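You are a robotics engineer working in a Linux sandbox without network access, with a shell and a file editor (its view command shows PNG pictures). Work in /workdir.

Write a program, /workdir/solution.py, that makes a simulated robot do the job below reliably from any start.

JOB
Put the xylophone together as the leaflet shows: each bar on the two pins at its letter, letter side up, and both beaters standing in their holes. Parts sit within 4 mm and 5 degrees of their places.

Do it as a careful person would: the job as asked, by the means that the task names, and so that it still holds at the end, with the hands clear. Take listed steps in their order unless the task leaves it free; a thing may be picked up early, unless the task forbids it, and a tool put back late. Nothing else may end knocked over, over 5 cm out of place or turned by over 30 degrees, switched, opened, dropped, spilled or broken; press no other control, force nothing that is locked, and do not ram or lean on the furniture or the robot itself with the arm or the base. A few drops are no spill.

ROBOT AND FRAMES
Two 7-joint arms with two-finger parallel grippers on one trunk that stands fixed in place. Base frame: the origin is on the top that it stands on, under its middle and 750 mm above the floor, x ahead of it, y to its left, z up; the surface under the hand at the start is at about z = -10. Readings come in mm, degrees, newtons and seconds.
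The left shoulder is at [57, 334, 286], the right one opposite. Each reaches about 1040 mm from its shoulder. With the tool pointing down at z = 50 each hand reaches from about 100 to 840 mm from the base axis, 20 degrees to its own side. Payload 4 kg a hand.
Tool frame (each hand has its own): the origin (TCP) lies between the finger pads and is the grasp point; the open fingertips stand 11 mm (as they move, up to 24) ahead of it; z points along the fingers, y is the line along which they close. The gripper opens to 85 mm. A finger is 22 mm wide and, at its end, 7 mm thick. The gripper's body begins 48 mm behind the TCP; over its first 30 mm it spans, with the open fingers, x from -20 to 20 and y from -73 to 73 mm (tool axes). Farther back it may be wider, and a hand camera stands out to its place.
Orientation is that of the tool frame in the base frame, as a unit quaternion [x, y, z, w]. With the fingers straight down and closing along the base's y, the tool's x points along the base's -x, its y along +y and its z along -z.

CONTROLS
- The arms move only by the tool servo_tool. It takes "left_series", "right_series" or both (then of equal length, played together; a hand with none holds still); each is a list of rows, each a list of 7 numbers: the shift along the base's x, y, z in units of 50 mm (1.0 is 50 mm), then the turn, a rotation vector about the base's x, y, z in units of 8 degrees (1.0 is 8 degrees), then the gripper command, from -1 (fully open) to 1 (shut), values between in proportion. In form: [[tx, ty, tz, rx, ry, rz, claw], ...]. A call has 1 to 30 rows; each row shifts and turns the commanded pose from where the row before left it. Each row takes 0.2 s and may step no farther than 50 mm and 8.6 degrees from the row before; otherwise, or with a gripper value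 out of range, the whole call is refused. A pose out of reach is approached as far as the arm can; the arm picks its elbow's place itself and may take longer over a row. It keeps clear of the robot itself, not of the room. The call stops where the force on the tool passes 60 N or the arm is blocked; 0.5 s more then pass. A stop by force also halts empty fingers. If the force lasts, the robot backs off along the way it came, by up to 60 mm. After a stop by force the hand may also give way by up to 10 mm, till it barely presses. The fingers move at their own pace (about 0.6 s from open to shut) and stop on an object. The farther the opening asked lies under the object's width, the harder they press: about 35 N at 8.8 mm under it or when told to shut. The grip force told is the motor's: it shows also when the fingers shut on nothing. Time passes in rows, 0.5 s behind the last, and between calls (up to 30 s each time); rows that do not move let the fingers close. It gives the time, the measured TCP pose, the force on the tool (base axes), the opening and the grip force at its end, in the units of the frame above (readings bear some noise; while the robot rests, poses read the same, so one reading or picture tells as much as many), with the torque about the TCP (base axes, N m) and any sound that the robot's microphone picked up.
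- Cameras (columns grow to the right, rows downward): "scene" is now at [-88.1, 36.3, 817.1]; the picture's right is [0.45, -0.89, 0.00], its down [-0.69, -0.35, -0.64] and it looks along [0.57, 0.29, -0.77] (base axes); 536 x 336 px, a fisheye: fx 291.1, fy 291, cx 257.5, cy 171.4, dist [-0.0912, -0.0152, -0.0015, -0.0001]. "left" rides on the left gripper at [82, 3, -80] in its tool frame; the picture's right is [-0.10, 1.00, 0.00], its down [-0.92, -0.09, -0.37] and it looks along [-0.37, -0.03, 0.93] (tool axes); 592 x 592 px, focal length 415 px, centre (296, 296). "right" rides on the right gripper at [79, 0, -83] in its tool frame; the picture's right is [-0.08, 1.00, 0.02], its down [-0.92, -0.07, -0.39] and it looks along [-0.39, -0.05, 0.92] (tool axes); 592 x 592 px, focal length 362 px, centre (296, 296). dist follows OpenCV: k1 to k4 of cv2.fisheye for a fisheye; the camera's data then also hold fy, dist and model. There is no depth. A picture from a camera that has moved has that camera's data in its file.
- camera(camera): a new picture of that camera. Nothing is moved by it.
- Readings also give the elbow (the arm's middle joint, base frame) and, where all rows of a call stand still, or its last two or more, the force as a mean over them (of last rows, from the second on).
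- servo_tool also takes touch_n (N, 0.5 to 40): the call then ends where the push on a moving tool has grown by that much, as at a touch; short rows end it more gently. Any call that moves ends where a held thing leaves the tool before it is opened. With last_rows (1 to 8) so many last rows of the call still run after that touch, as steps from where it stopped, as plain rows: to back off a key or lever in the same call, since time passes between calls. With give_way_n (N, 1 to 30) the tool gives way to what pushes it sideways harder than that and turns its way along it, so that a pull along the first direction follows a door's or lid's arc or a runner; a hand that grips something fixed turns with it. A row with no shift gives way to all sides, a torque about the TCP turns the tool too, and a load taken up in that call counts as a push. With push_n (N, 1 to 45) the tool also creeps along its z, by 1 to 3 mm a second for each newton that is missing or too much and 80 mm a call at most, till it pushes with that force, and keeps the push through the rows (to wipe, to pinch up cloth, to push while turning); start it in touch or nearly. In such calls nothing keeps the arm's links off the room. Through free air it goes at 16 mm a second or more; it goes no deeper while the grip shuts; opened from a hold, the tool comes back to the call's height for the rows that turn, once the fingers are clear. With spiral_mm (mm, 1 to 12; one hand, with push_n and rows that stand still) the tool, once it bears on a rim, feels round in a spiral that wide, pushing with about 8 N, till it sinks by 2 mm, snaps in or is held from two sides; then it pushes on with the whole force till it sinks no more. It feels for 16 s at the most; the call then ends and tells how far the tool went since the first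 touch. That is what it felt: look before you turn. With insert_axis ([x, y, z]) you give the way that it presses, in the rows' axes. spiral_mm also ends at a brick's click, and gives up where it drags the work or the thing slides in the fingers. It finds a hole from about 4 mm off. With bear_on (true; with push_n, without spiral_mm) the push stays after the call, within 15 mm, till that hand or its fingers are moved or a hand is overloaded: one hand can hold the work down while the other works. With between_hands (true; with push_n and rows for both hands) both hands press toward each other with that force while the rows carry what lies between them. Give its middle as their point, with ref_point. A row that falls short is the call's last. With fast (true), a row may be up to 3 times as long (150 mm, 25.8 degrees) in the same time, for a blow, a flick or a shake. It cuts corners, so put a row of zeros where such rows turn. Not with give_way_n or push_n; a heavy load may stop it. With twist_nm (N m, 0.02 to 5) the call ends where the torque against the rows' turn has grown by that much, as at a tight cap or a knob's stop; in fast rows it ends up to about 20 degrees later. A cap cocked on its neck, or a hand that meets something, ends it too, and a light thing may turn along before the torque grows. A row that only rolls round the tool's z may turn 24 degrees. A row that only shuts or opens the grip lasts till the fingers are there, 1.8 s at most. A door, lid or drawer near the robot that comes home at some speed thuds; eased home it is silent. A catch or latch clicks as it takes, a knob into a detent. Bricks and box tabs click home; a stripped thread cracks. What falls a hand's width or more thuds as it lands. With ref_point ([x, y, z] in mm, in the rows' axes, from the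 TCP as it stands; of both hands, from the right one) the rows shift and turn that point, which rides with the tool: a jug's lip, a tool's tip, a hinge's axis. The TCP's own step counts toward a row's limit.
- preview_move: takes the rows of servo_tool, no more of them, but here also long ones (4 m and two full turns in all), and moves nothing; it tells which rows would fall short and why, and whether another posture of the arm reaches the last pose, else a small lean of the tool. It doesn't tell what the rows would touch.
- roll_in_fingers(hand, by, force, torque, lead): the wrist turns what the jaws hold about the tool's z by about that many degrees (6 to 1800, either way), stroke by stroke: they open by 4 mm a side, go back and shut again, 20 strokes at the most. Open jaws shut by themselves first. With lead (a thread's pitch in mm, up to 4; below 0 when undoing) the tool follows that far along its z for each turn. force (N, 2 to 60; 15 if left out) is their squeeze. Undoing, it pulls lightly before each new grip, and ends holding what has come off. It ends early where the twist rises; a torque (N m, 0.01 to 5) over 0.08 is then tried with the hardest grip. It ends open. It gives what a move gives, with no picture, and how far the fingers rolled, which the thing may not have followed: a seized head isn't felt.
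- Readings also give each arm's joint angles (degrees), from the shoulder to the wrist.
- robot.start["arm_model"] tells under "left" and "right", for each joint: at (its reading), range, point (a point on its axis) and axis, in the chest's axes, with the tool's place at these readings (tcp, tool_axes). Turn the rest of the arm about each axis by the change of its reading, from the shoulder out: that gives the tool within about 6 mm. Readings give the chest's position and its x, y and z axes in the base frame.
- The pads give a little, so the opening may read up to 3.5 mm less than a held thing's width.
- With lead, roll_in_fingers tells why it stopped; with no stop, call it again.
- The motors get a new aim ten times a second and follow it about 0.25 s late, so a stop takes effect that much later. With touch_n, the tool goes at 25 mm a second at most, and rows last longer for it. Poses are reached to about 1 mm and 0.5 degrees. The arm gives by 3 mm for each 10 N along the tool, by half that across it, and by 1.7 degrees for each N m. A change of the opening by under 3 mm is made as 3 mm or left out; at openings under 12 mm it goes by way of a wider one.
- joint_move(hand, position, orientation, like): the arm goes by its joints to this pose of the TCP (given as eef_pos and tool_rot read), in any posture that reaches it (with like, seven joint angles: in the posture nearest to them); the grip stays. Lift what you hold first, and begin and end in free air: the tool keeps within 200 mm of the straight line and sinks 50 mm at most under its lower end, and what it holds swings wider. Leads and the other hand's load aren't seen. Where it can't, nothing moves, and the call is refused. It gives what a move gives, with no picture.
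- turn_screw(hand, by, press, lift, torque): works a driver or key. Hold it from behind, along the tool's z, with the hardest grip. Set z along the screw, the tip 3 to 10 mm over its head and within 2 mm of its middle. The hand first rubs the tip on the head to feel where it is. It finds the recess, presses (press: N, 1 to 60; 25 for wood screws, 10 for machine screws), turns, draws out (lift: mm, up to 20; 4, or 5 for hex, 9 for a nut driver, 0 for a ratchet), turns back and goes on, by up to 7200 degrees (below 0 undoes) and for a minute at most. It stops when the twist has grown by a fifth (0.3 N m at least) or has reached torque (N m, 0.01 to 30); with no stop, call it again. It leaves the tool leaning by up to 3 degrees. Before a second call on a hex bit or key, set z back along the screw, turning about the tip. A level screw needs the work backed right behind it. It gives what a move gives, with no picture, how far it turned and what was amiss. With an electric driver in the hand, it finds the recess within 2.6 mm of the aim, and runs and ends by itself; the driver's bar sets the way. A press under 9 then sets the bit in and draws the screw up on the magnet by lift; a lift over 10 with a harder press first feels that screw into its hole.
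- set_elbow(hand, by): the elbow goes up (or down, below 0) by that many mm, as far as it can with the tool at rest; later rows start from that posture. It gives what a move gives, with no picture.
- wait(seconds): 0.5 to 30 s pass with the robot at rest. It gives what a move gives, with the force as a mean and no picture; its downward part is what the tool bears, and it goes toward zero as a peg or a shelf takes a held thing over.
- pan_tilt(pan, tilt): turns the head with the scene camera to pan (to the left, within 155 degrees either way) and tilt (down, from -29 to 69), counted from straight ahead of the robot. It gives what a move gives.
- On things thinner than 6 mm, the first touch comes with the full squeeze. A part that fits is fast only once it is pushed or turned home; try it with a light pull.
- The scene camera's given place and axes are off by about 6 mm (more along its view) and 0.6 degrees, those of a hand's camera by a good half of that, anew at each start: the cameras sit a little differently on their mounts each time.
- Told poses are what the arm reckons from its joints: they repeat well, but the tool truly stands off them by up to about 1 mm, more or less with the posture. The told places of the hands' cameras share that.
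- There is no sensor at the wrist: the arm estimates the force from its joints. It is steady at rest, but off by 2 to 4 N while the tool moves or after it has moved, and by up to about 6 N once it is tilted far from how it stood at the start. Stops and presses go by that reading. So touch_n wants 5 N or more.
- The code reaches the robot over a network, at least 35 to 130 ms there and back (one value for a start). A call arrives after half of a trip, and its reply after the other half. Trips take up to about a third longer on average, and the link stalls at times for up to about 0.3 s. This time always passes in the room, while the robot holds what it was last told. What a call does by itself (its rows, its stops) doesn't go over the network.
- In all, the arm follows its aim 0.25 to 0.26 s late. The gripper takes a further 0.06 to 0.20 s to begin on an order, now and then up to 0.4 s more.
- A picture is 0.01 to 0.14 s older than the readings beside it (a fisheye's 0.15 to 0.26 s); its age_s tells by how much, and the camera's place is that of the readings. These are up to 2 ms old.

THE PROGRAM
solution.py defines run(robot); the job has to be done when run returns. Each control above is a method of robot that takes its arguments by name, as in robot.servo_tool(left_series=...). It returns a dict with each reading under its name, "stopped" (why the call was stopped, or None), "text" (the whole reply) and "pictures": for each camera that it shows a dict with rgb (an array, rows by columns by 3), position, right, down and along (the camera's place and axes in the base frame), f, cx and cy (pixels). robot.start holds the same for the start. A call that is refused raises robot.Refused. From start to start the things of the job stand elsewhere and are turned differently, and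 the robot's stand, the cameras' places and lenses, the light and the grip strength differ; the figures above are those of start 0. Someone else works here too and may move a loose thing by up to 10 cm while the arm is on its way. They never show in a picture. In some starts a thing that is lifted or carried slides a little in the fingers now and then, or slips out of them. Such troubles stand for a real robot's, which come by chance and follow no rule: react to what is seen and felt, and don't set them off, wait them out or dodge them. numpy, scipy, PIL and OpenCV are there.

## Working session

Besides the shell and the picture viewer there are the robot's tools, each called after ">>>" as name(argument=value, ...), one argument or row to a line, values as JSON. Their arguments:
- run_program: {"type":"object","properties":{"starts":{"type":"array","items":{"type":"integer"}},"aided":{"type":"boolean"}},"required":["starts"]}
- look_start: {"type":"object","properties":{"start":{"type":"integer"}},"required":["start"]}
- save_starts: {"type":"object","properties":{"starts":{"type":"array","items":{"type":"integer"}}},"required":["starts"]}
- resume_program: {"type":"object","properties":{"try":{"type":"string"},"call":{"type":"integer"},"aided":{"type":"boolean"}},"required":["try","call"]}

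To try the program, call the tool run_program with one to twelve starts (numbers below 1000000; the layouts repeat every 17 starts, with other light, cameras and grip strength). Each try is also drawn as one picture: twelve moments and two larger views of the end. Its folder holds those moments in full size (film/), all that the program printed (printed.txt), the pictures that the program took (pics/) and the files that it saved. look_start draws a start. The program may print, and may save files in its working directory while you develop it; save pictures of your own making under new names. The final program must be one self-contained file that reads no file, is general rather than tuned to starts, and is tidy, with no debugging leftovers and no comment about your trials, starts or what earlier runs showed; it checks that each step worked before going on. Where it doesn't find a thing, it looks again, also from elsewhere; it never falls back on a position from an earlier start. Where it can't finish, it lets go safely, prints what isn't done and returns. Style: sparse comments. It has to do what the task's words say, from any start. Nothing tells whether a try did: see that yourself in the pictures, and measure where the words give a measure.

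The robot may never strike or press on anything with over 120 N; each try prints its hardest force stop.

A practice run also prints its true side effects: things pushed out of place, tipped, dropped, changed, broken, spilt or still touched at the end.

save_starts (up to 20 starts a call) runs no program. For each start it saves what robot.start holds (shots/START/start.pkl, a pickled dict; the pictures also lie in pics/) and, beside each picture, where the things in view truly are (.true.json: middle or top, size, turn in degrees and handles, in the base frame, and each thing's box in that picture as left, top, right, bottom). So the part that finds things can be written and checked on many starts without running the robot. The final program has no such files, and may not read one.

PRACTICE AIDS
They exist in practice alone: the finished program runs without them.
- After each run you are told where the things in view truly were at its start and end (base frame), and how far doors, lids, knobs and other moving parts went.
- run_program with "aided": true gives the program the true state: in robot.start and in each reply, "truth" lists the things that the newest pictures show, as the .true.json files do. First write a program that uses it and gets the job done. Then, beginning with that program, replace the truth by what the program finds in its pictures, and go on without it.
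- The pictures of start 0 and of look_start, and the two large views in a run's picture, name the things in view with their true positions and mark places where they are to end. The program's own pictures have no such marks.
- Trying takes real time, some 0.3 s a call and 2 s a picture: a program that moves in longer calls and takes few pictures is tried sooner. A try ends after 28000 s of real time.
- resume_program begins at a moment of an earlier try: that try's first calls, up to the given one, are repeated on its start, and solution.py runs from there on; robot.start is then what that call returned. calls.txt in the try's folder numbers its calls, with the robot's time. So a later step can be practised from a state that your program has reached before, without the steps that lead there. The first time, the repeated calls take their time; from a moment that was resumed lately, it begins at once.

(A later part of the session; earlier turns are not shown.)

```bash
cd /workdir && cat src/c_frame.py src/d_bars.py
```

```text
# ---------------------------------------------------------------- frame and leaflet

def rail_point(k, side, z):
    return np.array([SLOT_X[0] + 34.0 * k, SLOT_Y + side * (HOLE_OFFSET[0] - 2.208 * k), z])


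def spot_frame(view, table, scales):
    """Rough pose of the frame from its pattern of green, and how well that matches (up to 1)."""
    slots = np.linspace(0, 11, 16)
    green = np.vstack([points(np.linspace(-212, 212, 20), [-92, SLOT_Y], BOARD_TOP),
                       points(np.linspace(-212, 85, 16), [92, 110], BOARD_TOP),
                       points(SLOT_X + 17, -111, BOARD_TOP), points([-213, 213], [-105, -80, 0, 15], BOARD_TOP)])
    other = np.vstack([[rail_point(k, side, 30) for k in slots for side in (1, -1)],
                       points(np.linspace(115, 205, 8), 102, 45),
                       points(np.linspace(-212, 212, 16), [-130, 130], 8),
                       points([-233, 233], np.linspace(-110, 110, 9), 8)])
    ahead = points(np.arange(120, 460, 12), np.arange(-360, 360, 12), table)

    def score(P):
        q = view.project(P)
        seen = view.greenness(q, ahead) * view.shows(q)
        return (seen[:, :len(green)].mean(1) - seen[:, len(green):].mean(1)) / 2

    return max((search_on_table(score, np.vstack([green, other]), table,
                                [(130, 480), (-330, 330), (yaw - 50, yaw + 50), scales]) for yaw in (-90, 90)),
               key=lambda found: found[0])


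def spot_leaflet(view, frame):
    """Pose of the middle of the leaflet's lower edge: its paper is less warm than what lies around."""
    along, rise = np.linspace(-0.46, 0.46, 12), np.linspace(0.06, 0.94, 9)

    def border(gap):
        flat = np.vstack([points(along, [-1.4 * gap, 1 + 1.4 * gap], 0), points([-0.5 - gap, 0.5 + gap], rise, 0)])
        return flat[:, [0, 1, 1]] * [LEAFLET_WIDTH, LEAFLET_HEIGHT * LEAFLET_SLOPE, LEAFLET_HEIGHT]

    def score(P):
        warmth = view.read(view.redness + view.yellowness, P).reshape(len(P), 4, -1)
        paper = np.median(warmth[:, :2], axis=(1, 2), keepdims=True)
        warm = ramp(warmth - paper - 0.1, 0.1)
        return (warm[:, 2:] - warm[:, :2]).mean((1, 2)) / 2

    x, y, table = frame.p
    return search_on_table(score, np.vstack([border(gap) for gap in (-0.05, -0.012, 0.015, 0.05)]), table,
                           [(x + 60, x + 400), (y - 240, y + 240), (-125, -55), (0.85, 1.15)])


def frame_outline(eye, filled):
    """The frame's edges against its green board, as seen from `eye` in the frame's own axes."""
    parts = []
    for side in (1, -1):
        if eye[1] * side < BOARD_Y:
            parts.append(segment([-212, side * BOARD_Y, BOARD_TOP], [212, side * BOARD_Y, BOARD_TOP], [0, -side, 0], 16))
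        if eye[0] * side < BOARD_X:
            parts.append(segment([side * BOARD_X, -110, BOARD_TOP], [side * BOARD_X, 85, BOARD_TOP], [-side, 0, 0], 12))
        for flank in (1, -1):
            beside = (eye[1] - rail_point((eye[0] - SLOT_X[0]) / 34, side, 0)[1]) * flank
            if not -25 < beside < 15:
                half, z = (RAIL_FOOT, BOARD_TOP) if beside > 0 else (RAIL_CROWN, RAIL_TOP)
                out = np.array([0, flank, 0])
                parts.append(segment(rail_point(-0.3, side, z) + half * out, rail_point(11.3, side, z) + half * out, out, 80))
        for k in set(range(12)) - set(filled):
            sight = rail_point(k, side, RAIL_TOP) - eye
            lowest = RAIL_TOP - 9 * sight[2] / max(abs(sight[1]), 1)
            across = unit(np.cross(UP, sight))
            for out in (across, -across) if lowest < 58 else ():
                parts.append(segment(rail_point(k, side, lowest) + PIN_RADIUS * out,
                                     rail_point(k, side, 63) + PIN_RADIUS * out, out, 5))
    z = BOARD_TOP if eye[0] < BLOCK_X[0] else BLOCK_TOP
    parts.append(segment([BLOCK_X[0], 94, z], [BLOCK_X[0], 112, z], [-1, 0, 0], 8))
    z = BOARD_TOP if eye[1] < BLOCK_Y[0] else BLOCK_TOP
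    parts.append(segment([110, BLOCK_Y[0], z], [200, BLOCK_Y[0], z], [0, -1, 0], 20))
    return np.concatenate(parts, 1)


def find_mark(view, pose, at, dark):
    """Pixel of the middle of the dark hole or light letter near a point of a level face, or None."""
    steps = np.linspace(-14, 14, 81)
    patch = at + lattice(steps, steps, 0)[:, :, 0]
    q = view.project(pose(patch))
    if not view.shows(q, 0).all():
        return None
    image = sample(view.light, q, cv2.INTER_CUBIC) * (-1 if dark else 1)
    ground, peak = np.median(image[:, 20:-20]), np.percentile(image[15:-15, 20:-20], 97)
    above = image - ground - (0.5 if dark else 0.3) * (peak - ground)
    _, labels, stats, _ = cv2.connectedComponentsWithStats((above > 0).astype(np.uint8))
    inside = (stats[:, :2] > 0).all(1) & (stats[:, :2] + stats[:, 2:4] < 81).all(1) & (stats[:, 4] > 15)
    blob = inside[labels]
    if peak - ground < 25 or blob.sum() < (570 if dark else 200):
        return None
    return view.project(pose(np.average(patch[blob], 0, None if dark else above[blob])))


class FrameMatch:
    """Edges, letters and sockets of the frame found in a view near where they are expected."""

    def __init__(self, view, frame, reach, filled=()):
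        outline = frame_outline(frame.inverse()(view.camera.p), filled)
        found, n, strength = view.edges(view.green_excess, frame, outline, reach)
        board = frame(points(np.arange(-210, 211, 10), np.arange(-110, 111, 10), BOARD_TOP))
        outer, inner = view.greenness(np.stack([found + 3 * n, found - 2.5 * n]), board)
        good = (strength > 2.5) & (outer > 0) & (inner < 0)
        model, pixels, normals = [outline[0][good]], [found[good]], [n[good]]
        for at in np.vstack([LETTERS, SOCKETS]):
            pixel = find_mark(view, frame, at, dark=at[2] > BOARD_TOP)
            if pixel is not None:
                model.append([at, at])
                pixels.append([pixel, pixel])
                normals.append(2.5 * np.eye(2))
        self.view, self.model, self.pixels, self.normals = view, np.vstack(model), np.vstack(pixels), np.vstack(normals)

    def residuals(self, frame, camera=None):
        return ((self.view.project(frame(self.model), camera) - self.pixels) * self.normals).sum(1)

    def support(self, frame):
        return int((np.abs(self.residuals(frame)) < 1).sum())


def slid(frame, x):
    return frame.nudged(np.r_[x[:3], 0, 0, x[3]])


def calibrate(views, frame):
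    """Fits the frame's pose and scale together with the mounts of both hand cameras."""
    def unpack(x):
        fitted = slid(frame, x)
        fitted.scale += x[4] / 100
        mounts = dict(zip(SIDE, x[5:17].reshape(2, 6)))
        return fitted, mounts, [v.told.nudged(mounts[v.name] + own) for v, own in zip(views, x[17:].reshape(-1, 6))]

    def residuals(x):
        fitted, _, cameras = unpack(x)
        return np.concatenate([match.residuals(fitted, camera) for match, camera in zip(matches, cameras)])

    sigma = [30, 30, 30, 10, 10] + ([3] * 3 + [0.4] * 3) * 2 + ([0.25] * 3 + [0.03] * 3) * len(views)
    x, fitted = np.zeros(len(sigma)), frame
    for reach in (24, 20, 16, 12, 9, 6, 4, 3, 2, 2):
        matches = [FrameMatch(view, fitted, reach) for view in views]
        x = robust_step(residuals, x, sigma, reach / 3)
        fitted, mounts, cameras = unpack(x)
        for view, camera in zip(views, cameras):
            view.camera = camera
    return fitted, mounts, min(match.support(fitted) for match in matches)


def refit_frame(view, frame, filled, doubt):
    """The frame as one view shows it, up to about `doubt` mm from `frame`, and the fit's support."""
    x = np.zeros(4)
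    for reach in np.ceil(np.geomspace(3 * doubt, 2, 7)):
        match = FrameMatch(view, slid(frame, x), reach, filled)
        x = robust_step(lambda y: match.residuals(slid(frame, y)), x, [doubt, doubt, 0.6, doubt / 5], reach / 3)
    return slid(frame, x), match.support(slid(frame, x))


# ---------------------------------------------------------------- bars
# A bar's own axes: origin in the middle of its upper face, x along it, z out of that face.

def table_warmth(view, frame):
    P = frame(points(np.r_[-480:-240:12, 240:480:12], np.arange(-150, 150, 12), 0))
    q = view.project(P)
    q = q[view.shows(q)]
    light = sample(view.light, q)
    return np.median(sample(view.warmth, q[light >= np.median(light)]))


def find_holes(view, wood, z, scale):
    """Points on the level z where a small dark disc lies in bar-coloured wood."""
    step = 0.5 if view.camera.p[2] - z < 260 else 0.9
    middle = view.camera.p + view.camera.R[:, 2] * (view.camera.p[2] - z)
    span = step * np.arange(-450, 451)
    plane = lattice(middle[0] + span, middle[1] + span, z)[:, :, 0]
    q = view.project(plane)
    red = sample(view.rgb[..., 0], q, cv2.INTER_CUBIC) + 8
    soft = cv2.GaussianBlur(red, (0, 0), 1.2 / step)
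    radius = int(round(7 * scale / step))
    ring = cv2.circle(np.zeros((2 * radius + 1,) * 2, np.uint8), (radius, radius), radius, 1)
    depth = 1 - soft / cv2.erode(soft, ring)
    wooden = cv2.erode(((sample(view.warmth, q) > wood) & view.shows(q, 1)).astype(np.uint8), ring, borderValue=0)
    holes = []
    for i, j in np.argwhere((depth > 0.2) & (wooden > 0) & (depth == cv2.dilate(depth, np.ones_like(ring)))):
        box = np.s_[i - radius:i + radius + 1, j - radius:j + radius + 1]
        around = np.median(red[box][ring > 0])
        near = np.linalg.norm(plane[box] - plane[i, j], axis=2) < 6.5 * scale
        weight = np.clip((around - red[box]) / (around - soft[i, j]) - 0.3, 0, 0.3) * near
        holes.append(np.average(plane[box].reshape(-1, 3), 0, weight.ravel()))
    return holes


def bar_likeness(view, wood, bar, k):
    """Share of the face that has the bars' colour, and share of the surroundings that has not."""
    half = BAR_LENGTH[k] / 2
    face = points(np.linspace(3 - half, half - 3, 30), [-10, 0, 10], 0)
    plain = (face[:, 1] != 0) | ((np.abs(face[:, 0]) > 13) & (np.abs(np.abs(face[:, 0]) - HOLE_OFFSET[k]) > 6))
    q = view.project(bar(face[plain]))
    seen = view.shows(q)
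    if seen.mean() < 0.7:
        return 0.0, 0.0
    around = np.vstack([points(np.linspace(-half, half, 10), [-16, 16], 0), points([-half - 4, half + 4], [-8, -4, 0, 4, 8], 0)])
    outside = np.minimum(view.read(view.warmth, bar(around)), view.read(view.warmth, bar(around - BAR_HEIGHT * UP)))
    return (sample(view.warmth, q[seen]) > wood).mean(), (outside < wood).mean()


def shows_letter(view, bar):
    patch = view.read(view.light, bar(points(np.linspace(-14, 14, 40), np.linspace(-9, 9, 26), 0)))
    return np.percentile(patch, 97) > 1.25 * np.median(patch) + 5


def find_bars(view, wood, z, scale):
    """The bars that lie level with their upper face at z, by note; the spacing of the holes tells it."""
    holes, pairs = find_holes(view, wood, z, scale), []
    for (i, a), (j, b) in itertools.combinations(enumerate(holes), 2):
        misfit = np.abs(np.linalg.norm(b - a) / scale - 2 * HOLE_OFFSET)
        k = int(misfit.argmin())
        if misfit[k] < 1.7:
            bar = Pose((a + b) / 2, turn(heading(b - a) * UP), scale)
            face, around = bar_likeness(view, wood, bar, k)
            if face > 0.85 and around > 0.5:
                pairs.append((face + around, {i, j}, k, bar))
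                bar.dbg = (np.linalg.norm(b - a) / scale - 2 * HOLE_OFFSET[k], face, around)  #D
    bars, used = {}, set()
    for _, ends, k, bar in sorted(pairs, key=lambda pair: -pair[0]):
        if not ends & used and k not in bars:
            bars[k] = bar
            used |= ends
    return bars


def bar_outline(k, eye):
    """Edges of a bar against its surroundings as seen from `eye` in its own axes, and its holes' rims."""
    half = np.array([BAR_LENGTH[k], BAR_WIDTH, BAR_HEIGHT]) / 2
    middle, axes, edges = -half[2] * UP, np.eye(3), []
    for (i, j), a, b in itertools.product(((1, 2), (0, 2)), (1, -1), (1, -1)):
        facing = [sign * (eye - middle)[axis] > half[axis] for axis, sign in ((i, a), (j, b))]
        if facing[0] != facing[1]:
            corner, run = middle + a * half * axes[i] + b * half * axes[j], (half - 2.5) * axes[1 - i]
            edges.append(segment(corner - run, corner + run, a * axes[i] + b * axes[j], 60 if i else 10))
    rim = circle(32)
    rims = [np.stack([rim * HOLE_RADIUS + [x, 0, 0], np.cross(UP, rim), rim]) for x in (HOLE_OFFSET[k], -HOLE_OFFSET[k])]
    return np.concatenate(edges, 1), np.concatenate(rims, 1)


class BarMatch:
    """Edges and hole rims of a bar found in a view near where they are expected."""

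    def __init__(self, view, wood, bar, k, reach):
        border, rims = bar_outline(k, bar.inverse()(view.camera.p))
        red, green = view.smooth[..., 0], view.smooth[..., 1]
        found, n, strength = view.edges(green * np.exp(wood - 0.2) - red, bar, border, reach)
        good = (strength > 1.5) & (sample(view.warmth, found - 3 * n) > np.maximum(wood, sample(view.warmth, found + 3 * n) + 0.1))
        rim, m, strength = view.edges(red, bar, rims, reach)
        dark = (strength > 2) & (sample(red, rim - 2.5 * m) < 0.75 * sample(red, rim + 2.5 * m))
        self.view, self.model = view, np.vstack([border[0][good], rims[0][dark]])
        self.pixels, self.normals = np.vstack([found[good], rim[dark]]), np.vstack([n[good], m[dark]])
        self.on_rim = np.arange(len(self.model)) >= good.sum()

    def residuals(self, bar):
        return ((self.view.project(bar(self.model)) - self.pixels) * self.normals).sum(1)

    def support(self, bar):
        close = np.abs(self.residuals(bar)) < 1.5
        return int((close & ~self.on_rim).sum()), int((close & self.on_rim).sum())


def fit_held_bar(view, wood, expected, k):
    """The bar between the jaws, where it may have slid or swung; None if it isn't seen."""
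    hole = np.array([HOLE_OFFSET[k], 0, 0])
    along = np.linspace(-35, 55, 14)
    model = np.vstack([hole + 2 * circle(8), hole + 5.5 * circle(8), 2 * circle(8) - hole, 6 * circle(8) - hole,
                       points(along, [-11, 11], 0), points(along, [-14.5, 14.5], 0)])
    slips = points(np.arange(-30, 30.1, 1.5), np.arange(-10, 6.1, 2), np.arange(-30, 30.1, 2))
    P = model @ turn(slips[:, 2:] * [0, 1, 0]).transpose(0, 2, 1) + (slips[:, [0, 0, 1]] * [1, 0, 1])[:, None]
    q = view.project(expected(P))
    red = sample(view.smooth[..., 0], q[:, :32]).reshape(-1, 2, 2, 8) + 8
    holes = ramp(1 - red[:, :, 0] / red[:, :, 1], 0.35) * view.shows(q[:, :32], 0).reshape(-1, 2, 2, 8).all(2)
    wooden = ramp(sample(view.warmth, q[:, 32:]) - wood - 0.1, 0.15).reshape(-1, 2, 28).mean(2)
    score = holes.mean(2) @ [1, 0.5] + (wooden[:, 0] - wooden[:, 1]) / 2 - np.abs(slips) @ [0.002, 0.004, 0.003]
    slip = slips[score.argmax()]
    x = np.array([slip[0], 0, slip[1], 0, slip[2], 0])
    for reach in (10, 8, 6, 4, 3, 3):
        match = BarMatch(view, wood, expected.nudged(x), k, reach)
        x = robust_step(lambda y: match.residuals(expected.nudged(y)), x, [20, 2, 10, 0.3, 20, 2], reach / 3)
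    border, rims = match.support(expected.nudged(x))
    log("   held fit", slip, x, border, rims, "rim bias", np.median(match.residuals(expected.nudged(x))[match.on_rim]).round(2) if rims else 0)  #D
    return expected.nudged(x) if border >= 30 and rims >= 14 else None
```

```bash
cd /workdir && cat src/f_room.py src/g_hand.py src/h_plan.py src/z_debug.py
```

```text
# ---------------------------------------------------------------- reach and clearance

def shoulder(name):
    return np.array([60.0, 330.0 * SIDE[name], 286.0])


def wrist_of(name, tool):
    return tool([0, 0, -WRIST_TO_TCP]) - shoulder(name)


def upright_joints(name, tool):
    """Joint angles that reach the pose with the elbow straight up, or None."""
    wrist = wrist_of(name, tool)
    span, out = np.linalg.norm(wrist), np.hypot(*wrist[:2])
    if not 252 < span < 728 or out < 170:
        return None
    elbow = np.degrees(np.arccos((span ** 2 - UPPER_ARM ** 2 - FOREARM ** 2) / (2 * UPPER_ARM * FOREARM)))
    lift = np.degrees(np.arctan2(out, wrist[2]) - np.arccos((span ** 2 + UPPER_ARM ** 2 - FOREARM ** 2) / (2 * span * UPPER_ARM)))
    rest = (turn(heading(wrist) * UP) @ turn([0, lift + elbow, 0])).T @ tool.R
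    twist = wrap(2 * heading(rest[:, 2])) / 2
    rest = turn(-twist * UP) @ rest
    bend, spin = heading(rest[[2, 0], 2]), heading(-rest[1, [1, 0]])
    side = SIDE[name]
    return np.array([-side * heading(wrist), lift, 0, elbow, side * twist, bend, side * spin]) if abs(bend) < 112 else None


def strain(name, tool):
    """How awkward the pose is for the arm; infinite where it is out of reach."""
    joints = upright_joints(name, tool)
    if joints is None:
        return np.inf
    excess = np.array([abs(joints[6]) - 120, joints[3] - 138, 35 - joints[3], abs(joints[4]) - 30, 15 - abs(joints[5])])
    return np.maximum(excess, 0) @ [0.25, 1.5, 1.0, 0.2, 0.5]


def within_reach(name, tool):
    """The pose, shifted along the arm's plane as far as the elbow's range asks for."""
    wrist = wrist_of(name, tool)
    out = np.hypot(*wrist[:2])
    nearest, farthest = (np.sqrt(max(span ** 2 - wrist[2] ** 2, 190 ** 2)) for span in (256, 726))
    return tool.shifted(unit(wrist * [1, 1, 0]) * (np.clip(out, nearest, farthest) - out))


def hand_spheres(opening):
    """The hand as rows of x, y, z and radius in tool axes; the first four are the fingertips."""
    half = opening / 2
    quarter = np.array([[7.5, half + 3.5, 20.5, 3.5], [4, half + 6.5, 8, 6], [5, half + 7, -8, 7],
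                        [8, half + 22, -26, 11], [8, half / 2 + 41, -46, 13], [8, half / 4 + 51, -67, 15]])
    body = [[0, 0, -105, 42], [-42, 0, -98, 26], [86, 0, -98, 24], [58, 28, -152, 30], [58, -28, -152, 30],
            [0, 0, -155, 50], [0, 0, -205, 52], [0, 0, -255, 55], [0, 0, -310, 70]]
    mirrored = quarter[:, None] * [[1, 1, 1, 1], [1, -1, 1, 1], [-1, 1, 1, 1], [-1, -1, 1, 1]]
    return np.vstack([mirrored.reshape(-1, 4), body])


def rod_distance(P, a, b):
    t = np.clip((P - a) @ (b - a) / ((b - a) @ (b - a)), 0, 1)
    return np.linalg.norm(P - a - t[..., None] * (b - a), axis=-1)


def bar_distance(P, bar, k):
    half = np.array([BAR_LENGTH[k], BAR_WIDTH, 0]) / 2
    return box_distance(bar.inverse()(P), -half - BAR_HEIGHT * UP, half) * bar.scale


class Table:
    """What is known to stand and lie on the table."""

    def __init__(self, frame, leaflet):
        self.frame, self.leaflet = frame, leaflet
        self.loose, self.seated = {}, set()
        self.beaters, self.standing = [], set()

    def slot(self, k, yaw=90):
        return self.frame @ Pose([SLOT_X[k], SLOT_Y, RAIL_TOP + BAR_HEIGHT], turn(yaw * UP))

    def frame_distance(self, P):
        Q = self.frame.inverse()(P)
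        off_rail = np.abs(Q[..., 1] - SLOT_Y) - HOLE_OFFSET[0] + 2.208 * (Q[..., 0] - SLOT_X[0]) / 34
        on_rail = np.stack([Q[..., 0], off_rail, Q[..., 2]], -1)
        parts = [box_distance(Q, [-BOARD_X - 1, -BOARD_Y - 1, 0], [BOARD_X + 1, BOARD_Y + 1, BOARD_TOP]),
                 box_distance(Q, [BLOCK_X[0], BLOCK_Y[0], 0], [BLOCK_X[1], BLOCK_Y[1], BLOCK_TOP]),
                 box_distance(on_rail, [-212, -RAIL_FOOT, 0], [212, RAIL_FOOT, RAIL_TOP])]
        on_rail[..., 0] -= SLOT_X[np.clip(np.round(Q[..., 0] / 34 + 5.5), 0, 11).astype(int)]
        parts.append(rod_distance(on_rail, 0 * UP, PIN_TOP * UP) - PIN_RADIUS)
        parts += [rod_distance(Q, SOCKETS[i], SOCKETS[i] + 135 * UP) - BALL_RADIUS - 4 for i in self.standing]
        return np.min(parts, 0) * self.frame.scale

    def distance(self, P, but=None):
        """From each point to the nearest thing, not counting the table top and the thing `but`."""
        Q = self.leaflet.inverse()(P)
        before_face = (Q[..., 2] * LEAFLET_SLOPE - Q[..., 1]) / np.hypot(1, LEAFLET_SLOPE)
        box = box_distance(Q, [-LEAFLET_WIDTH / 2, 0, 0], [LEAFLET_WIDTH / 2, LEAFLET_DEPTH, LEAFLET_HEIGHT])
        parts = [self.frame_distance(P), np.maximum(before_face, box) * self.leaflet.scale - 12]
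        parts += [np.linalg.norm(P[..., :2] - post[:2], axis=-1) - 50 for post in (UP, *map(shoulder, SIDE))]
        parts += [bar_distance(P, self.slot(k), k) for k in self.seated]
        parts += [bar_distance(P, bar, k) for k, bar in self.loose.items() if bar is not but]
        for beater in self.beaters:
            if beater is not but:
                parts.append(rod_distance(P, beater.p, beater([-SHAFT_LENGTH, 0, 0])) - SHAFT_RADIUS * beater.scale)
                parts.append(np.linalg.norm(P - beater.p, axis=-1) - BALL_RADIUS * beater.scale)
        return np.min(parts, 0)

    def gaps(self, tools, spheres, but=None):
        """Free space round each sphere at each pose of the tool."""
        P = np.array([tool(spheres[:, :3]) for tool in tools])
        return self.distance(P, but) - spheres[:, 3]


# ---------------------------------------------------------------- arms

class Rig:
    """The robot with its latest readings."""

    def __init__(self, robot):
        self.robot, self.readings = robot, robot.start
        self.mounts = {name: np.zeros(6) for name in ("scene", *SIDE)}

    def call(self, control, **arguments):
        try:
            self.readings = getattr(self.robot, control)(**arguments)
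        except self.robot.Refused as refusal:
            raise Trouble(f"{control} was refused: {refusal}") from refusal
        if self.readings["stopped"] or "sound" in self.readings["text"]: log("   !!", self.readings["time"], self.readings["stopped"], [l for l in self.readings["text"].splitlines() if "sound" in l])  #D
        return self.readings["stopped"]

    def look(self, name):
        data = self.robot.camera(camera=name)["pictures"][name]
        keep(self, name, data)  #D
        return View(name, data, self.mounts[name])


class Hand:
    def __init__(self, rig, name):
        self.rig, self.name = rig, name
        self.aim, self.opening = self.pose(), 85.0
        self.load = np.zeros((0, 4))
        self.parked = False

    def reading(self, what):
        return np.array(self.rig.readings[f"{self.name}_{what}"])

    def pose(self):
        return Pose(self.reading("eef_pos"), Rotation.from_quat(self.reading("tool_rot")).as_matrix())

    def look(self):
        return self.rig.look(self.name)

    def rows(self, path, step, swing=8.0):
        rows, claw = [], 1 - self.opening / 42.5
        for a, b in zip([self.aim] + path, path):
            shift, rotation = b.p - a.p, turn_between(a.R, b.R)
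            count = int(max(np.linalg.norm(shift) / step, np.linalg.norm(rotation) / swing)) + 1
            rows += [np.r_[shift / 50 / count, rotation / 8 / count, claw].tolist()] * count
        return rows

    def reaches(self, path):
        coarse = path[::-(len(path) // 30 + 1)][::-1]
        try:
            reply = self.rig.robot.preview_move(**{f"{self.name}_series": self.rows(coarse, np.inf, np.inf)})
        except self.rig.robot.Refused:
            return False
        if "fall short" in reply["text"]: log("   preview", len(coarse), reply["text"][:200])  #D
        return "fall short" not in reply["text"]

    def push(self, path, step, **options):
        """Follows the path and returns why it was stopped, if it was."""
        rows, stopped, self.parked = self.rows(path, step), None, False
        while rows and not stopped:
            stopped = self.rig.call("servo_tool", **{f"{self.name}_series": rows[:30]}, **options)
            rows = rows[30:]
        # The joints stick a little, so the aim is a better guess of the commanded pose than one reading.
        goal, now = path[-1], self.pose()
        shift, rotation = now.p - goal.p, turn_between(goal.R, now.R)
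        trust = 1.0 if stopped or np.linalg.norm(shift) > 1.8 or np.linalg.norm(rotation) > 0.9 else 0.3
        self.aim = Pose(goal.p + trust * shift, turn(trust * rotation) @ goal.R)
        return stopped

    def move(self, path, step=45.0, **options):
        stopped = self.push(path, step, **options)
        if stopped:
            raise Trouble(stopped)
        if np.linalg.norm(self.aim.p - path[-1].p) > 5 or np.linalg.norm(turn_between(self.aim.R, path[-1].R)) > 3:
            log("   short", self.aim.p, path[-1].p, self.reading("joint angles"))  #D
            raise Trouble(f"the {self.name} hand fell short of its goal")

    def rise(self, by, step=25.0):
        self.move([within_reach(self.name, self.aim.shifted(by * UP))], step)

    def jaws(self, opening):
        self.opening = float(np.clip(opening, 0, 85))
        self.push([self.aim] * 2, 1.0)
        return float(self.reading("finger_gap"))

    def blend(self, start, goal, spin, corners=(), extra_turns=0):
        """Poses along straight legs through the corners, turning the way that the last joint allows."""
        first, last = pointing_angles(start.R), pointing_angles(goal.R)
        here = heading(wrist_of(self.name, start)) - SIDE[self.name] * spin
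        there = heading(wrist_of(self.name, goal))
        first[0], last[0] = here + wrap(first[0] - here), there + wrap(last[0] - there) + 360 * extra_turns
        stops = np.array([start.p, *corners, goal.p])
        way = np.r_[0, np.cumsum(np.linalg.norm(np.diff(stops, axis=0), axis=1) + 1e-6)]
        count = int(max(way[-1] / 40, np.linalg.norm(last - first) / 7.5)) + 1
        path = [Pose([np.interp(t * way[-1], way, axis) for axis in stops.T], pointing(*(first + t * (last - first))))
                for t in np.arange(count) / count]
        return [within_reach(self.name, pose) for pose in path + [goal]]

    def spin(self):
        joints = self.reading("joint angles")
        return joints[6] + joints[4] * np.cos(np.radians(joints[5]))

    def routes(self, table, goal):
        """Ways to the goal that keep the hand and its load clear of things, the lowest first."""
        spheres = np.vstack([hand_spheres(max(self.opening, self.reading("finger_gap"))), self.load])
        needed = np.minimum(table.gaps([self.aim, goal], spheres).min(0) - 3, 12)
        start, top = self.aim, max(self.aim.p[2], goal.p[2])
        for z in (top, top + 50, top + 130, max(top, 380)):
            above, over = (pose.shifted((z - pose.p[2]) * UP) for pose in (start, goal))
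            x = table.frame.p[0] + 30
            for corners in ([], [[x, start.p[1], z]], [[x, goal.p[1], z]], [[x, start.p[1], z], [x, goal.p[1], z]]):
                path = self.blend(above, over, self.spin(), corners) + [goal]
                if (table.gaps(path, spheres) >= needed).all():
                    yield path

    def travel(self, table, goal):
        for path in itertools.islice(self.routes(table, goal), 5):
            if self.reaches(path):
                self.move(path, 25.0 if len(self.load) else 45.0)
                return
        raise Trouble(f"the {self.name} hand has no clear way")

    def twisted(self):
        return np.abs(self.reading("joint angles")[[2, 4]]).max() > 40

    def withdraw(self, azimuth):
        """Goes high up near the own shoulder and sets the elbow upright there."""
        self.rise(max(0, 340 - self.aim.p[2]), 45.0)
        goal = Pose(shoulder(self.name) + turn(azimuth * UP) @ [290, 0, 130], pointing(azimuth))
        self.push(self.blend(self.aim, goal, self.spin()), 45.0)
        if self.twisted() or np.linalg.norm(self.aim.p - goal.p) > 10 or abs(self.spin()) > 60:
            log("   untwist", self.name, self.reading("joint angles"))  #D
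            self.rig.call("joint_move", hand=self.name, position=goal.p.tolist(), like=upright_joints(self.name, goal).tolist(),
                          orientation=Rotation.from_matrix(goal.R).as_quat().tolist())
            self.aim = self.pose()

    def park(self):
        if not self.parked:
            self.withdraw(55 * SIDE[self.name])
            self.parked = True


def viewpoint(target, distance, yaw, lean):
    """Tool pose from which the hand's camera sees the target just above the fingers."""
    R = pointing(yaw, lean)
    return Pose(target - R @ (distance * np.array([-0.3, 0, 0.954]) + [80, 0, -80]), R)


# ---------------------------------------------------------------- choosing grasps

class Grasp:
    """A hand, the thing's pose in its tool frame, the jaws' opening, and which way round it is taken and set."""

    def __init__(self, name, hold, opening, taken, put):
        self.name, self.hold, self.opening, self.taken, self.put = name, hold, opening, taken, put

    def tool_at(self, thing):
        return thing @ self.hold.inverse()


def spun(pose, yaw):
    return Pose(pose.p, pose.R @ turn(yaw * UP), pose.scale)


def backed_off(tool, by):
    return tool.shifted(-by * tool.R[:, 2])


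def pinch(lean, along, depth, scale):
    """A thing's pose in the tool frame when it is gripped at `along` its x, the fingertips `depth` under its origin."""
    R = pointing(0, lean)
    lowest = FINGERTIP * -R[2, 2] + 11 * abs(R[2, 0])
    return Pose([along - 18 * R[0, 2], 0, lowest - depth], R).inverse() @ Pose(0 * UP, np.eye(3), scale)


def crowding(gaps):
    """Cost of coming near things with the fingers and the hand's body; infinite where they would touch."""
    fingers, body = gaps[..., :12].min(), gaps[..., 12:].min()
    return np.inf if fingers < 0.3 or body < 2 else 6 * max(0, 3 - fingers) + max(0, 15 - body)


def bar_grasps(table, k, bar, goal):
    """Ways in which one hand can take the bar and bring it to the goal, the easiest first."""
    found, width = [], BAR_WIDTH * bar.scale
    for lean, along in itertools.product((0, 10, 20, 30, 40, -10), (0, -12, 12, -25, 25)):
        hold = pinch(lean, along, BAR_HEIGHT * bar.scale - 2.5, bar.scale)
        takes, puts = [], []
        for yaw in (0, 180):
            tool = spun(bar, yaw) @ hold.inverse()
            near, spare = min((crowding(table.gaps([tool, backed_off(tool, 20), backed_off(tool, 70)], hand_spheres(width + spare), bar))
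                               + 1.5 * (12 - spare), spare) for spare in (12, 8, 4))
            takes += [(near + max(strain(name, tool), strain(name, backed_off(tool, 70))), name, yaw, spare) for name in SIDE]
            tool = spun(goal, yaw) @ hold.inverse()
            body = table.gaps([tool], hand_spheres(width + 10)[16:], bar).min()
            near = np.inf if body < 2 else max(0, 15 - body)
            puts += [(near + max(strain(name, tool), strain(name, tool.shifted(55 * UP))), name, yaw) for name in SIDE]
        for (taking, name, taken, spare), (putting, other, put) in itertools.product(takes, puts):
            if name == other and np.isfinite(taking + putting):
                swing = abs(wrap(heading(spun(bar, taken).R[:, 0]) - heading(spun(goal, put).R[:, 0])))
                cost = taking + putting + abs(lean) * (0.6 if lean > 0 else 1.5) + 0.5 * abs(along + 4) + 0.04 * swing
                found.append((cost, Grasp(name, hold, width + spare, taken, put)))
                found[-1][1].dbg = f"{name} lean {lean} along {along} spare {spare} cost {cost:.0f} swing {swing:.0f}"  #D
    return [grasp for _, grasp in sorted(found, key=lambda entry: entry[0])]



np.set_printoptions(precision=2,suppress=True,linewidth=200)
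def log(*a): print(*a)
#RUNONLY
```

```bash
cd /workdir && cat solution.py && cat dev/t1.py dev/t3.py dev/t4.py dev/pm.py dev/layouts.py && ls runs/004_start0 runs/006_start0
```

```text
import numpy as np, pickle, time
from scipy.spatial.transform import Rotation as Rot
SIDE={'left':1,'right':-1}
def wrap(a): return (a+180)%360-180
def down(yaw, lean=0.0, roll=0.0):
    return Rot.from_euler('ZYX',[yaw,-lean,180+roll],degrees=True).as_matrix()
def angles(R):
    a,b,c=Rot.from_matrix(R).as_euler('ZYX',degrees=True)
    return np.array([a,-b,wrap(c-180)])
class X:
    def __init__(s, robot):
        s.r=robot; s.last=robot.start; s.n=0; s.claw={'left':-1,'right':-1}
    def pose(s,h): return np.array(s.last[h+'_eef_pos']), Rot.from_quat(s.last[h+'_tool_rot']).as_matrix()
    def az(s,h,p,R):
        w=p-309.5*R[:,2]; return np.degrees(np.arctan2(w[1]-330*SIDE[h],w[0]-60))
    def rows(s,h,p,R,step=40):
        p=np.array(p,float); p0,R0=s.pose(h); a0,a1=angles(R0),angles(R)
        z0,z1=s.az(h,p0,R0),s.az(h,p,R)
        j=s.last[h+'_joint angles']
        ref=-SIDE[h]*(j[6]+j[4]*np.cos(np.radians(j[5])))
        a0[0]=z0+ref+wrap(a0[0]-z0-ref); a1[0]=z1+wrap(a1[0]-z1)
        n=int(max(1,np.ceil(np.linalg.norm(p-p0)/step),np.ceil(np.linalg.norm(a1-a0)/7.5)))
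        out=[];pp,Rp=p0,R0
        for k in range(1,n+1):
            t=k/n; q=p0+(p-p0)*t; Q=down(*(a0+(a1-a0)*t))
            w=q-309.5*Q[:,2]-[60,330*SIDE[h],286]; r=np.hypot(*w[:2]); need=max(180,np.sqrt(max(0,255**2-w[2]**2)))
            if r<need and k<n: q[:2]+=w[:2]/r*(need-r)
            m=int(np.ceil(max(np.linalg.norm(q-pp),1)/49))
            out+=[[*((q-pp)/50/m),*(Rot.from_matrix(Q@Rp.T).as_rotvec(degrees=True)/8/m),s.claw[h]]]*m; pp,Rp=q,Q
        return out
    def go(s,h,p,R,step=40,**k):
        rows=s.rows(h,p,R,step)
        for i in range(0,len(rows),30): s.last=s.r.servo_tool(**{h+'_series':rows[i:i+30]},**k)
        print('go',h,np.round(p,1),'err',np.round(s.pose(h)[0]-p,1),np.round(Rot.from_matrix(s.pose(h)[1]@R.T).as_rotvec(degrees=True),2),s.last[h+'_joint angles'],s.last['stopped'],s.last[h+'_wrist_force'],s.last['time'])
    def pic(s,c,tag=''):
        o=s.r.camera(camera=c); 
        pickle.dump((c,o,{k:v for k,v in s.last.items() if k!='pictures'}),open(f'v{s.n:03d}{tag}.pkl','wb')); s.n+=1
        return o
    def aim(s,h,target,dist,yaw,lean):
        R=down(yaw,lean); ray=R@np.array([-0.30,0,0.954])
        s.go(h,np.array(target)-ray*dist-R@[80,0,-80],R)
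LOG=open('log.txt','w')
def print(*a): LOG.write(' '.join(map(str,a))+'\n'); LOG.flush()
def run(robot):
    x=X(robot); h='left'
    x.claw[h]=0
    x.go(h,[300,100,150],down(-170))
    def mv(ds,**k):
        x.last=robot.servo_tool(left_series=[[*(np.array(d[:3])/50),0,0,(d[3]/8 if len(d)>3 else 0),x.claw[h]] for d in ds],**k); print(ds,x.last['left_eef_pos'],x.last['left_tool_rot'][:2],x.last['left_joint angles'][:4],x.last['left_wrist_force'])
    for d in [[0,0,0]]*2+[[.3,0,0]]*6+[[-.3,0,0]]*5+[[0,.3,0]]*4+[[0,0,0,.15]]*4: mv([d])
    for k in range(3):
        mv([[0,0,10],[.2,0,-10]])
    for k in range(6): mv([[0,0,-3]])
    mv([[0,0,-3]],touch_n=8); mv([[0,0,-3]],touch_n=8)
import sys,pickle,glob,time; sys.path.insert(0,'dev')
from lib import *
from layouts import things
def load(f,m=np.zeros(6)):
    c,o,l=pickle.load(open(f,'rb')); return View(c,o['pictures'][c],m[c] if isinstance(m,dict) else m)
if __name__=='__main__':
  for s in (0,1,4,11):
    run=f'runs/004_start{s}'; T={t['name']:t for t in things(s)}
    v=load(glob.glob(run+'/v*scene.pkl')[0]); t=time.time(); sc,F=spot_frame(v,-5,(.88,1.12)); print(s,'frame',round(sc,2),F.p,heading(F.R[:,0]).round(1),F.scale.round(3),T['xylophone frame']['centre'],round(time.time()-t,1))
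    t=time.time(); sc,Lf=spot_leaflet(v,F); print('  leaf',round(sc,2),Lf([0,96,0]),heading(Lf.R[:,0]).round(1),(Lf.scale*419).round(),[T.get('leaflet',{}).get(k) for k in('centre','yaw','size')],round(time.time()-t,1))
    vs=[load(f) for f in sorted(glob.glob(run+'/v*fr.pkl'))]; vs=[vs[i] for i in (0,3,5,6,7,10,12,13)]; t=time.time()
    F,M,sup=calibrate(vs,F); print('  cal',F.p,heading(F.R[:,0]).round(2),F.scale.round(4),M,sup,round(time.time()-t,1)); pickle.dump((F.p,F.R,F.scale,M),open(run+'/cal2.pk','wb'))
    for i,f in enumerate(sorted(glob.glob(run+'/v*sv.pkl'))):
        v=load(f,M); t=time.time()
        if i%2==0: wood=table_redness(v,F)+.22
        B=find_bars(v,wood,F.p[2]+14*F.scale,F.scale); o=[]
        for k,b in sorted(B.items()):
            n=('low ' if k<7 else 'high ')+NOTES[k].lower()+' note bar'; e=np.linalg.norm(b.p[:2]-T[n]['centre'][:2]) if n in T else -1
            o.append(f'{NOTES[k]} e{e:.1f} m{b.dbg[0]:.1f} {b.dbg[1]:.2f}/{b.dbg[2]:.2f}{"" if shows_letter(v,b) else " NOLETTER"}')
        print('  ',round(wood-.22,2),round(float(np.median([np.median(v.read(v.redness,b(points(np.linspace(-50,50,9),[-8,8],0)))) for b in B.values()])),2),' | '.join(o))
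import sys,pickle,glob,time; sys.path.insert(0,'dev')
from lib import *
from layouts import things
def layout(s):
    T={}
    for q in (s+34,s+17,s):
        if q<40:
            for t in things(q): T[t['name']]=t
    t=T['xylophone frame']; sc=t['size'][0]/444; F=Pose([*t['centre'][:2],t['foot_top_z'][0]],turn(t['yaw']*UP),sc); B={}
    for k in range(12):
        t=T.get(('low ' if k<7 else 'high ')+NOTES[k].lower()+' note bar')
        if t: B[k]=Pose([*t['centre'][:2],F.p[2]+14*sc],turn((t['yaw']+90)*UP),sc)
    t=T['leaflet']; Lf=Pose([*t['centre'][:2],F.p[2]],turn(t['yaw']*UP),t['size'][0]/419); Lf.p=Lf([0,-96,0])
    return F,B,Lf
if __name__=='__main__':
  for s in range(17):
    F,B,Lf=layout(s); o=[]
    for k,b in B.items():
        g=[]
        for off in (-30,0,30):
            P=b(points([off-11,off+11],[-12.5,12.5],-5))
            g.append((box_distance(F.inverse()(P),[-222,-119,0],[222,119,16]).min()*F.scale,min([box_distance(c.inverse()(P),[-BAR_LENGTH[j]/2,-12.5,-14],[BAR_LENGTH[j]/2,12.5,0]).min()*F.scale for j,c in B.items() if j>k]+[99])))
        g=np.array(g)
        if g[1,0]<20: o.append(f'{NOTES[k]} frame {g[:,0].round()}')
        if g[1,1]<20: o.append(f'{NOTES[k]} bar {g[:,1].round()}')
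    print(s,len(B),o)
import sys; sys.path.insert(0,'dev')
from t3 import *
for s in range(17):
    F,B,Lf=layout(s); T=Table(F,Lf); T.loose=dict(B); o=[]; t=time.time()
    for k in sorted(B):
        g=bar_grasps(T,k,B[k],T.slot(k))
        if not g: o.append(f'{NOTES[k]} NONE {B[k].p[:2]}->{T.slot(k).p[:2].round()}')
        elif float(g[0].dbg.split()[-3])>25: o.append(NOTES[k]+' '+g[0].dbg)
        del T.loose[k]; T.seated.add(k)
    print(s,round(time.time()-t),o)
import sys,cv2,numpy as np,pickle
out=sys.argv[1]; cols=int(sys.argv[2]); sz=int(sys.argv[3]); ims=[]
for f in sys.argv[4:]:
    if f.endswith('pkl'):
        c,o,l=pickle.load(open(f,'rb')); im=o['pictures'][c]['rgb'][:,:,::-1].copy()
    else: im=cv2.imread(f)
    k=sz/max(im.shape[:2]); im=cv2.resize(im,None,fx=k,fy=k,interpolation=cv2.INTER_CUBIC if k>1 else cv2.INTER_AREA)
    cv2.putText(im,f.replace('runs/','').replace('pics/',''),(5,15),0,.45,(255,0,255)); ims.append(im)
H=max(i.shape[0] for i in ims);W=max(i.shape[1] for i in ims)
ims=[cv2.copyMakeBorder(i,0,H-i.shape[0],0,W-i.shape[1],0) for i in ims]
while len(ims)%cols: ims.append(ims[0]*0)
cv2.imwrite(out,np.vstack([np.hstack(ims[i:i+cols]) for i in range(0,len(ims),cols)]))
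import json,glob,numpy as np,cv2,pickle,sys
def things(s):
    T=[]
    for c in ['scene','left','right']:
        for t in json.load(open(f'shots/{s}/pics/000_{c}.true.json'))['things']:
            if not any(u['name']==t['name'] and u['centre']==t['centre'] for u in T): T.append(t)
    return T
if __name__=='__main__':
  ims=[]
  for s in range(20):
    T=things(s)
    im=np.full((400,750,3),255,np.uint8)
    P=lambda x,y:(int(375-y/2.1),int(370-x/2.1))
    for y in (330,-330): cv2.circle(im,P(60,y),25,(150,150,150),-1)
    cv2.circle(im,P(0,0),15,(150,150,150),-1)
    for t in T:
        a=np.radians(t['yaw']);sx,sy,sz=t['size']
        if t['name']=='beater': sx,sy=25,sz
        R=np.array([[np.cos(a),-np.sin(a)],[np.sin(a),np.cos(a)]])
        q=[P(*(R@np.array([i*sx/2,j*sy/2])+t['centre'][:2])) for i,j in((1,1),(1,-1),(-1,-1),(-1,1))]
        cv2.polylines(im,[np.array(q)],True,(0,0,200) if t['tilt']>5 and 'bar' in t['name'] else (0,0,0))
        n=t['name']
        if 'bar' in n: n=n.split()[1].upper() if 'low' in n else n.split()[1]
        cv2.putText(im,n[:6],P(*t['centre'][:2]),0,.45,(200,0,0))
    cv2.putText(im,str(s),(10,30),0,1,(0,0,0))
    ims.append(im)
    print(s,len([t for t in T if 'bar' in t['name']]),[(t['name'],t['centre'],t['size'],t['yaw'],t['tilt'],t['foot_top_z']) for t in T if 'bar' not in t['name'] or 'low c' in t['name'] or 'high g' in t['name'] or t['tilt']])
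  for k in range(0,20,6):
    x=ims[k:k+6]; x+= [x[0]*0]*(6-len(x))
    cv2.imwrite(f'dev/lay{k}.png',np.vstack([np.hstack(x[i:i+2]) for i in (0,2,4)]))
runs/004_start0:
cal.pk
cal2.pk
calls.txt
film
film.png
pics
printed.txt
solution.py
v000scene.pkl
v001sv.pkl
v002sv.pkl
v003fr.pkl
v004fr.pkl
v005fr.pkl
v006fr.pkl
v007fr.pkl
v008fr.pkl
v009fr.pkl
v010sv.pkl
v011sv.pkl
v012fr.pkl
v013fr.pkl
v014fr.pkl
v015fr.pkl
v016fr.pkl
v017fr.pkl
v018fr.pkl
v019bt.pkl
v020bt.pkl
v021bt.pkl

runs/006_start0:
calls.txt
film
film.png
log.txt
pics
printed.txt
solution.py
```

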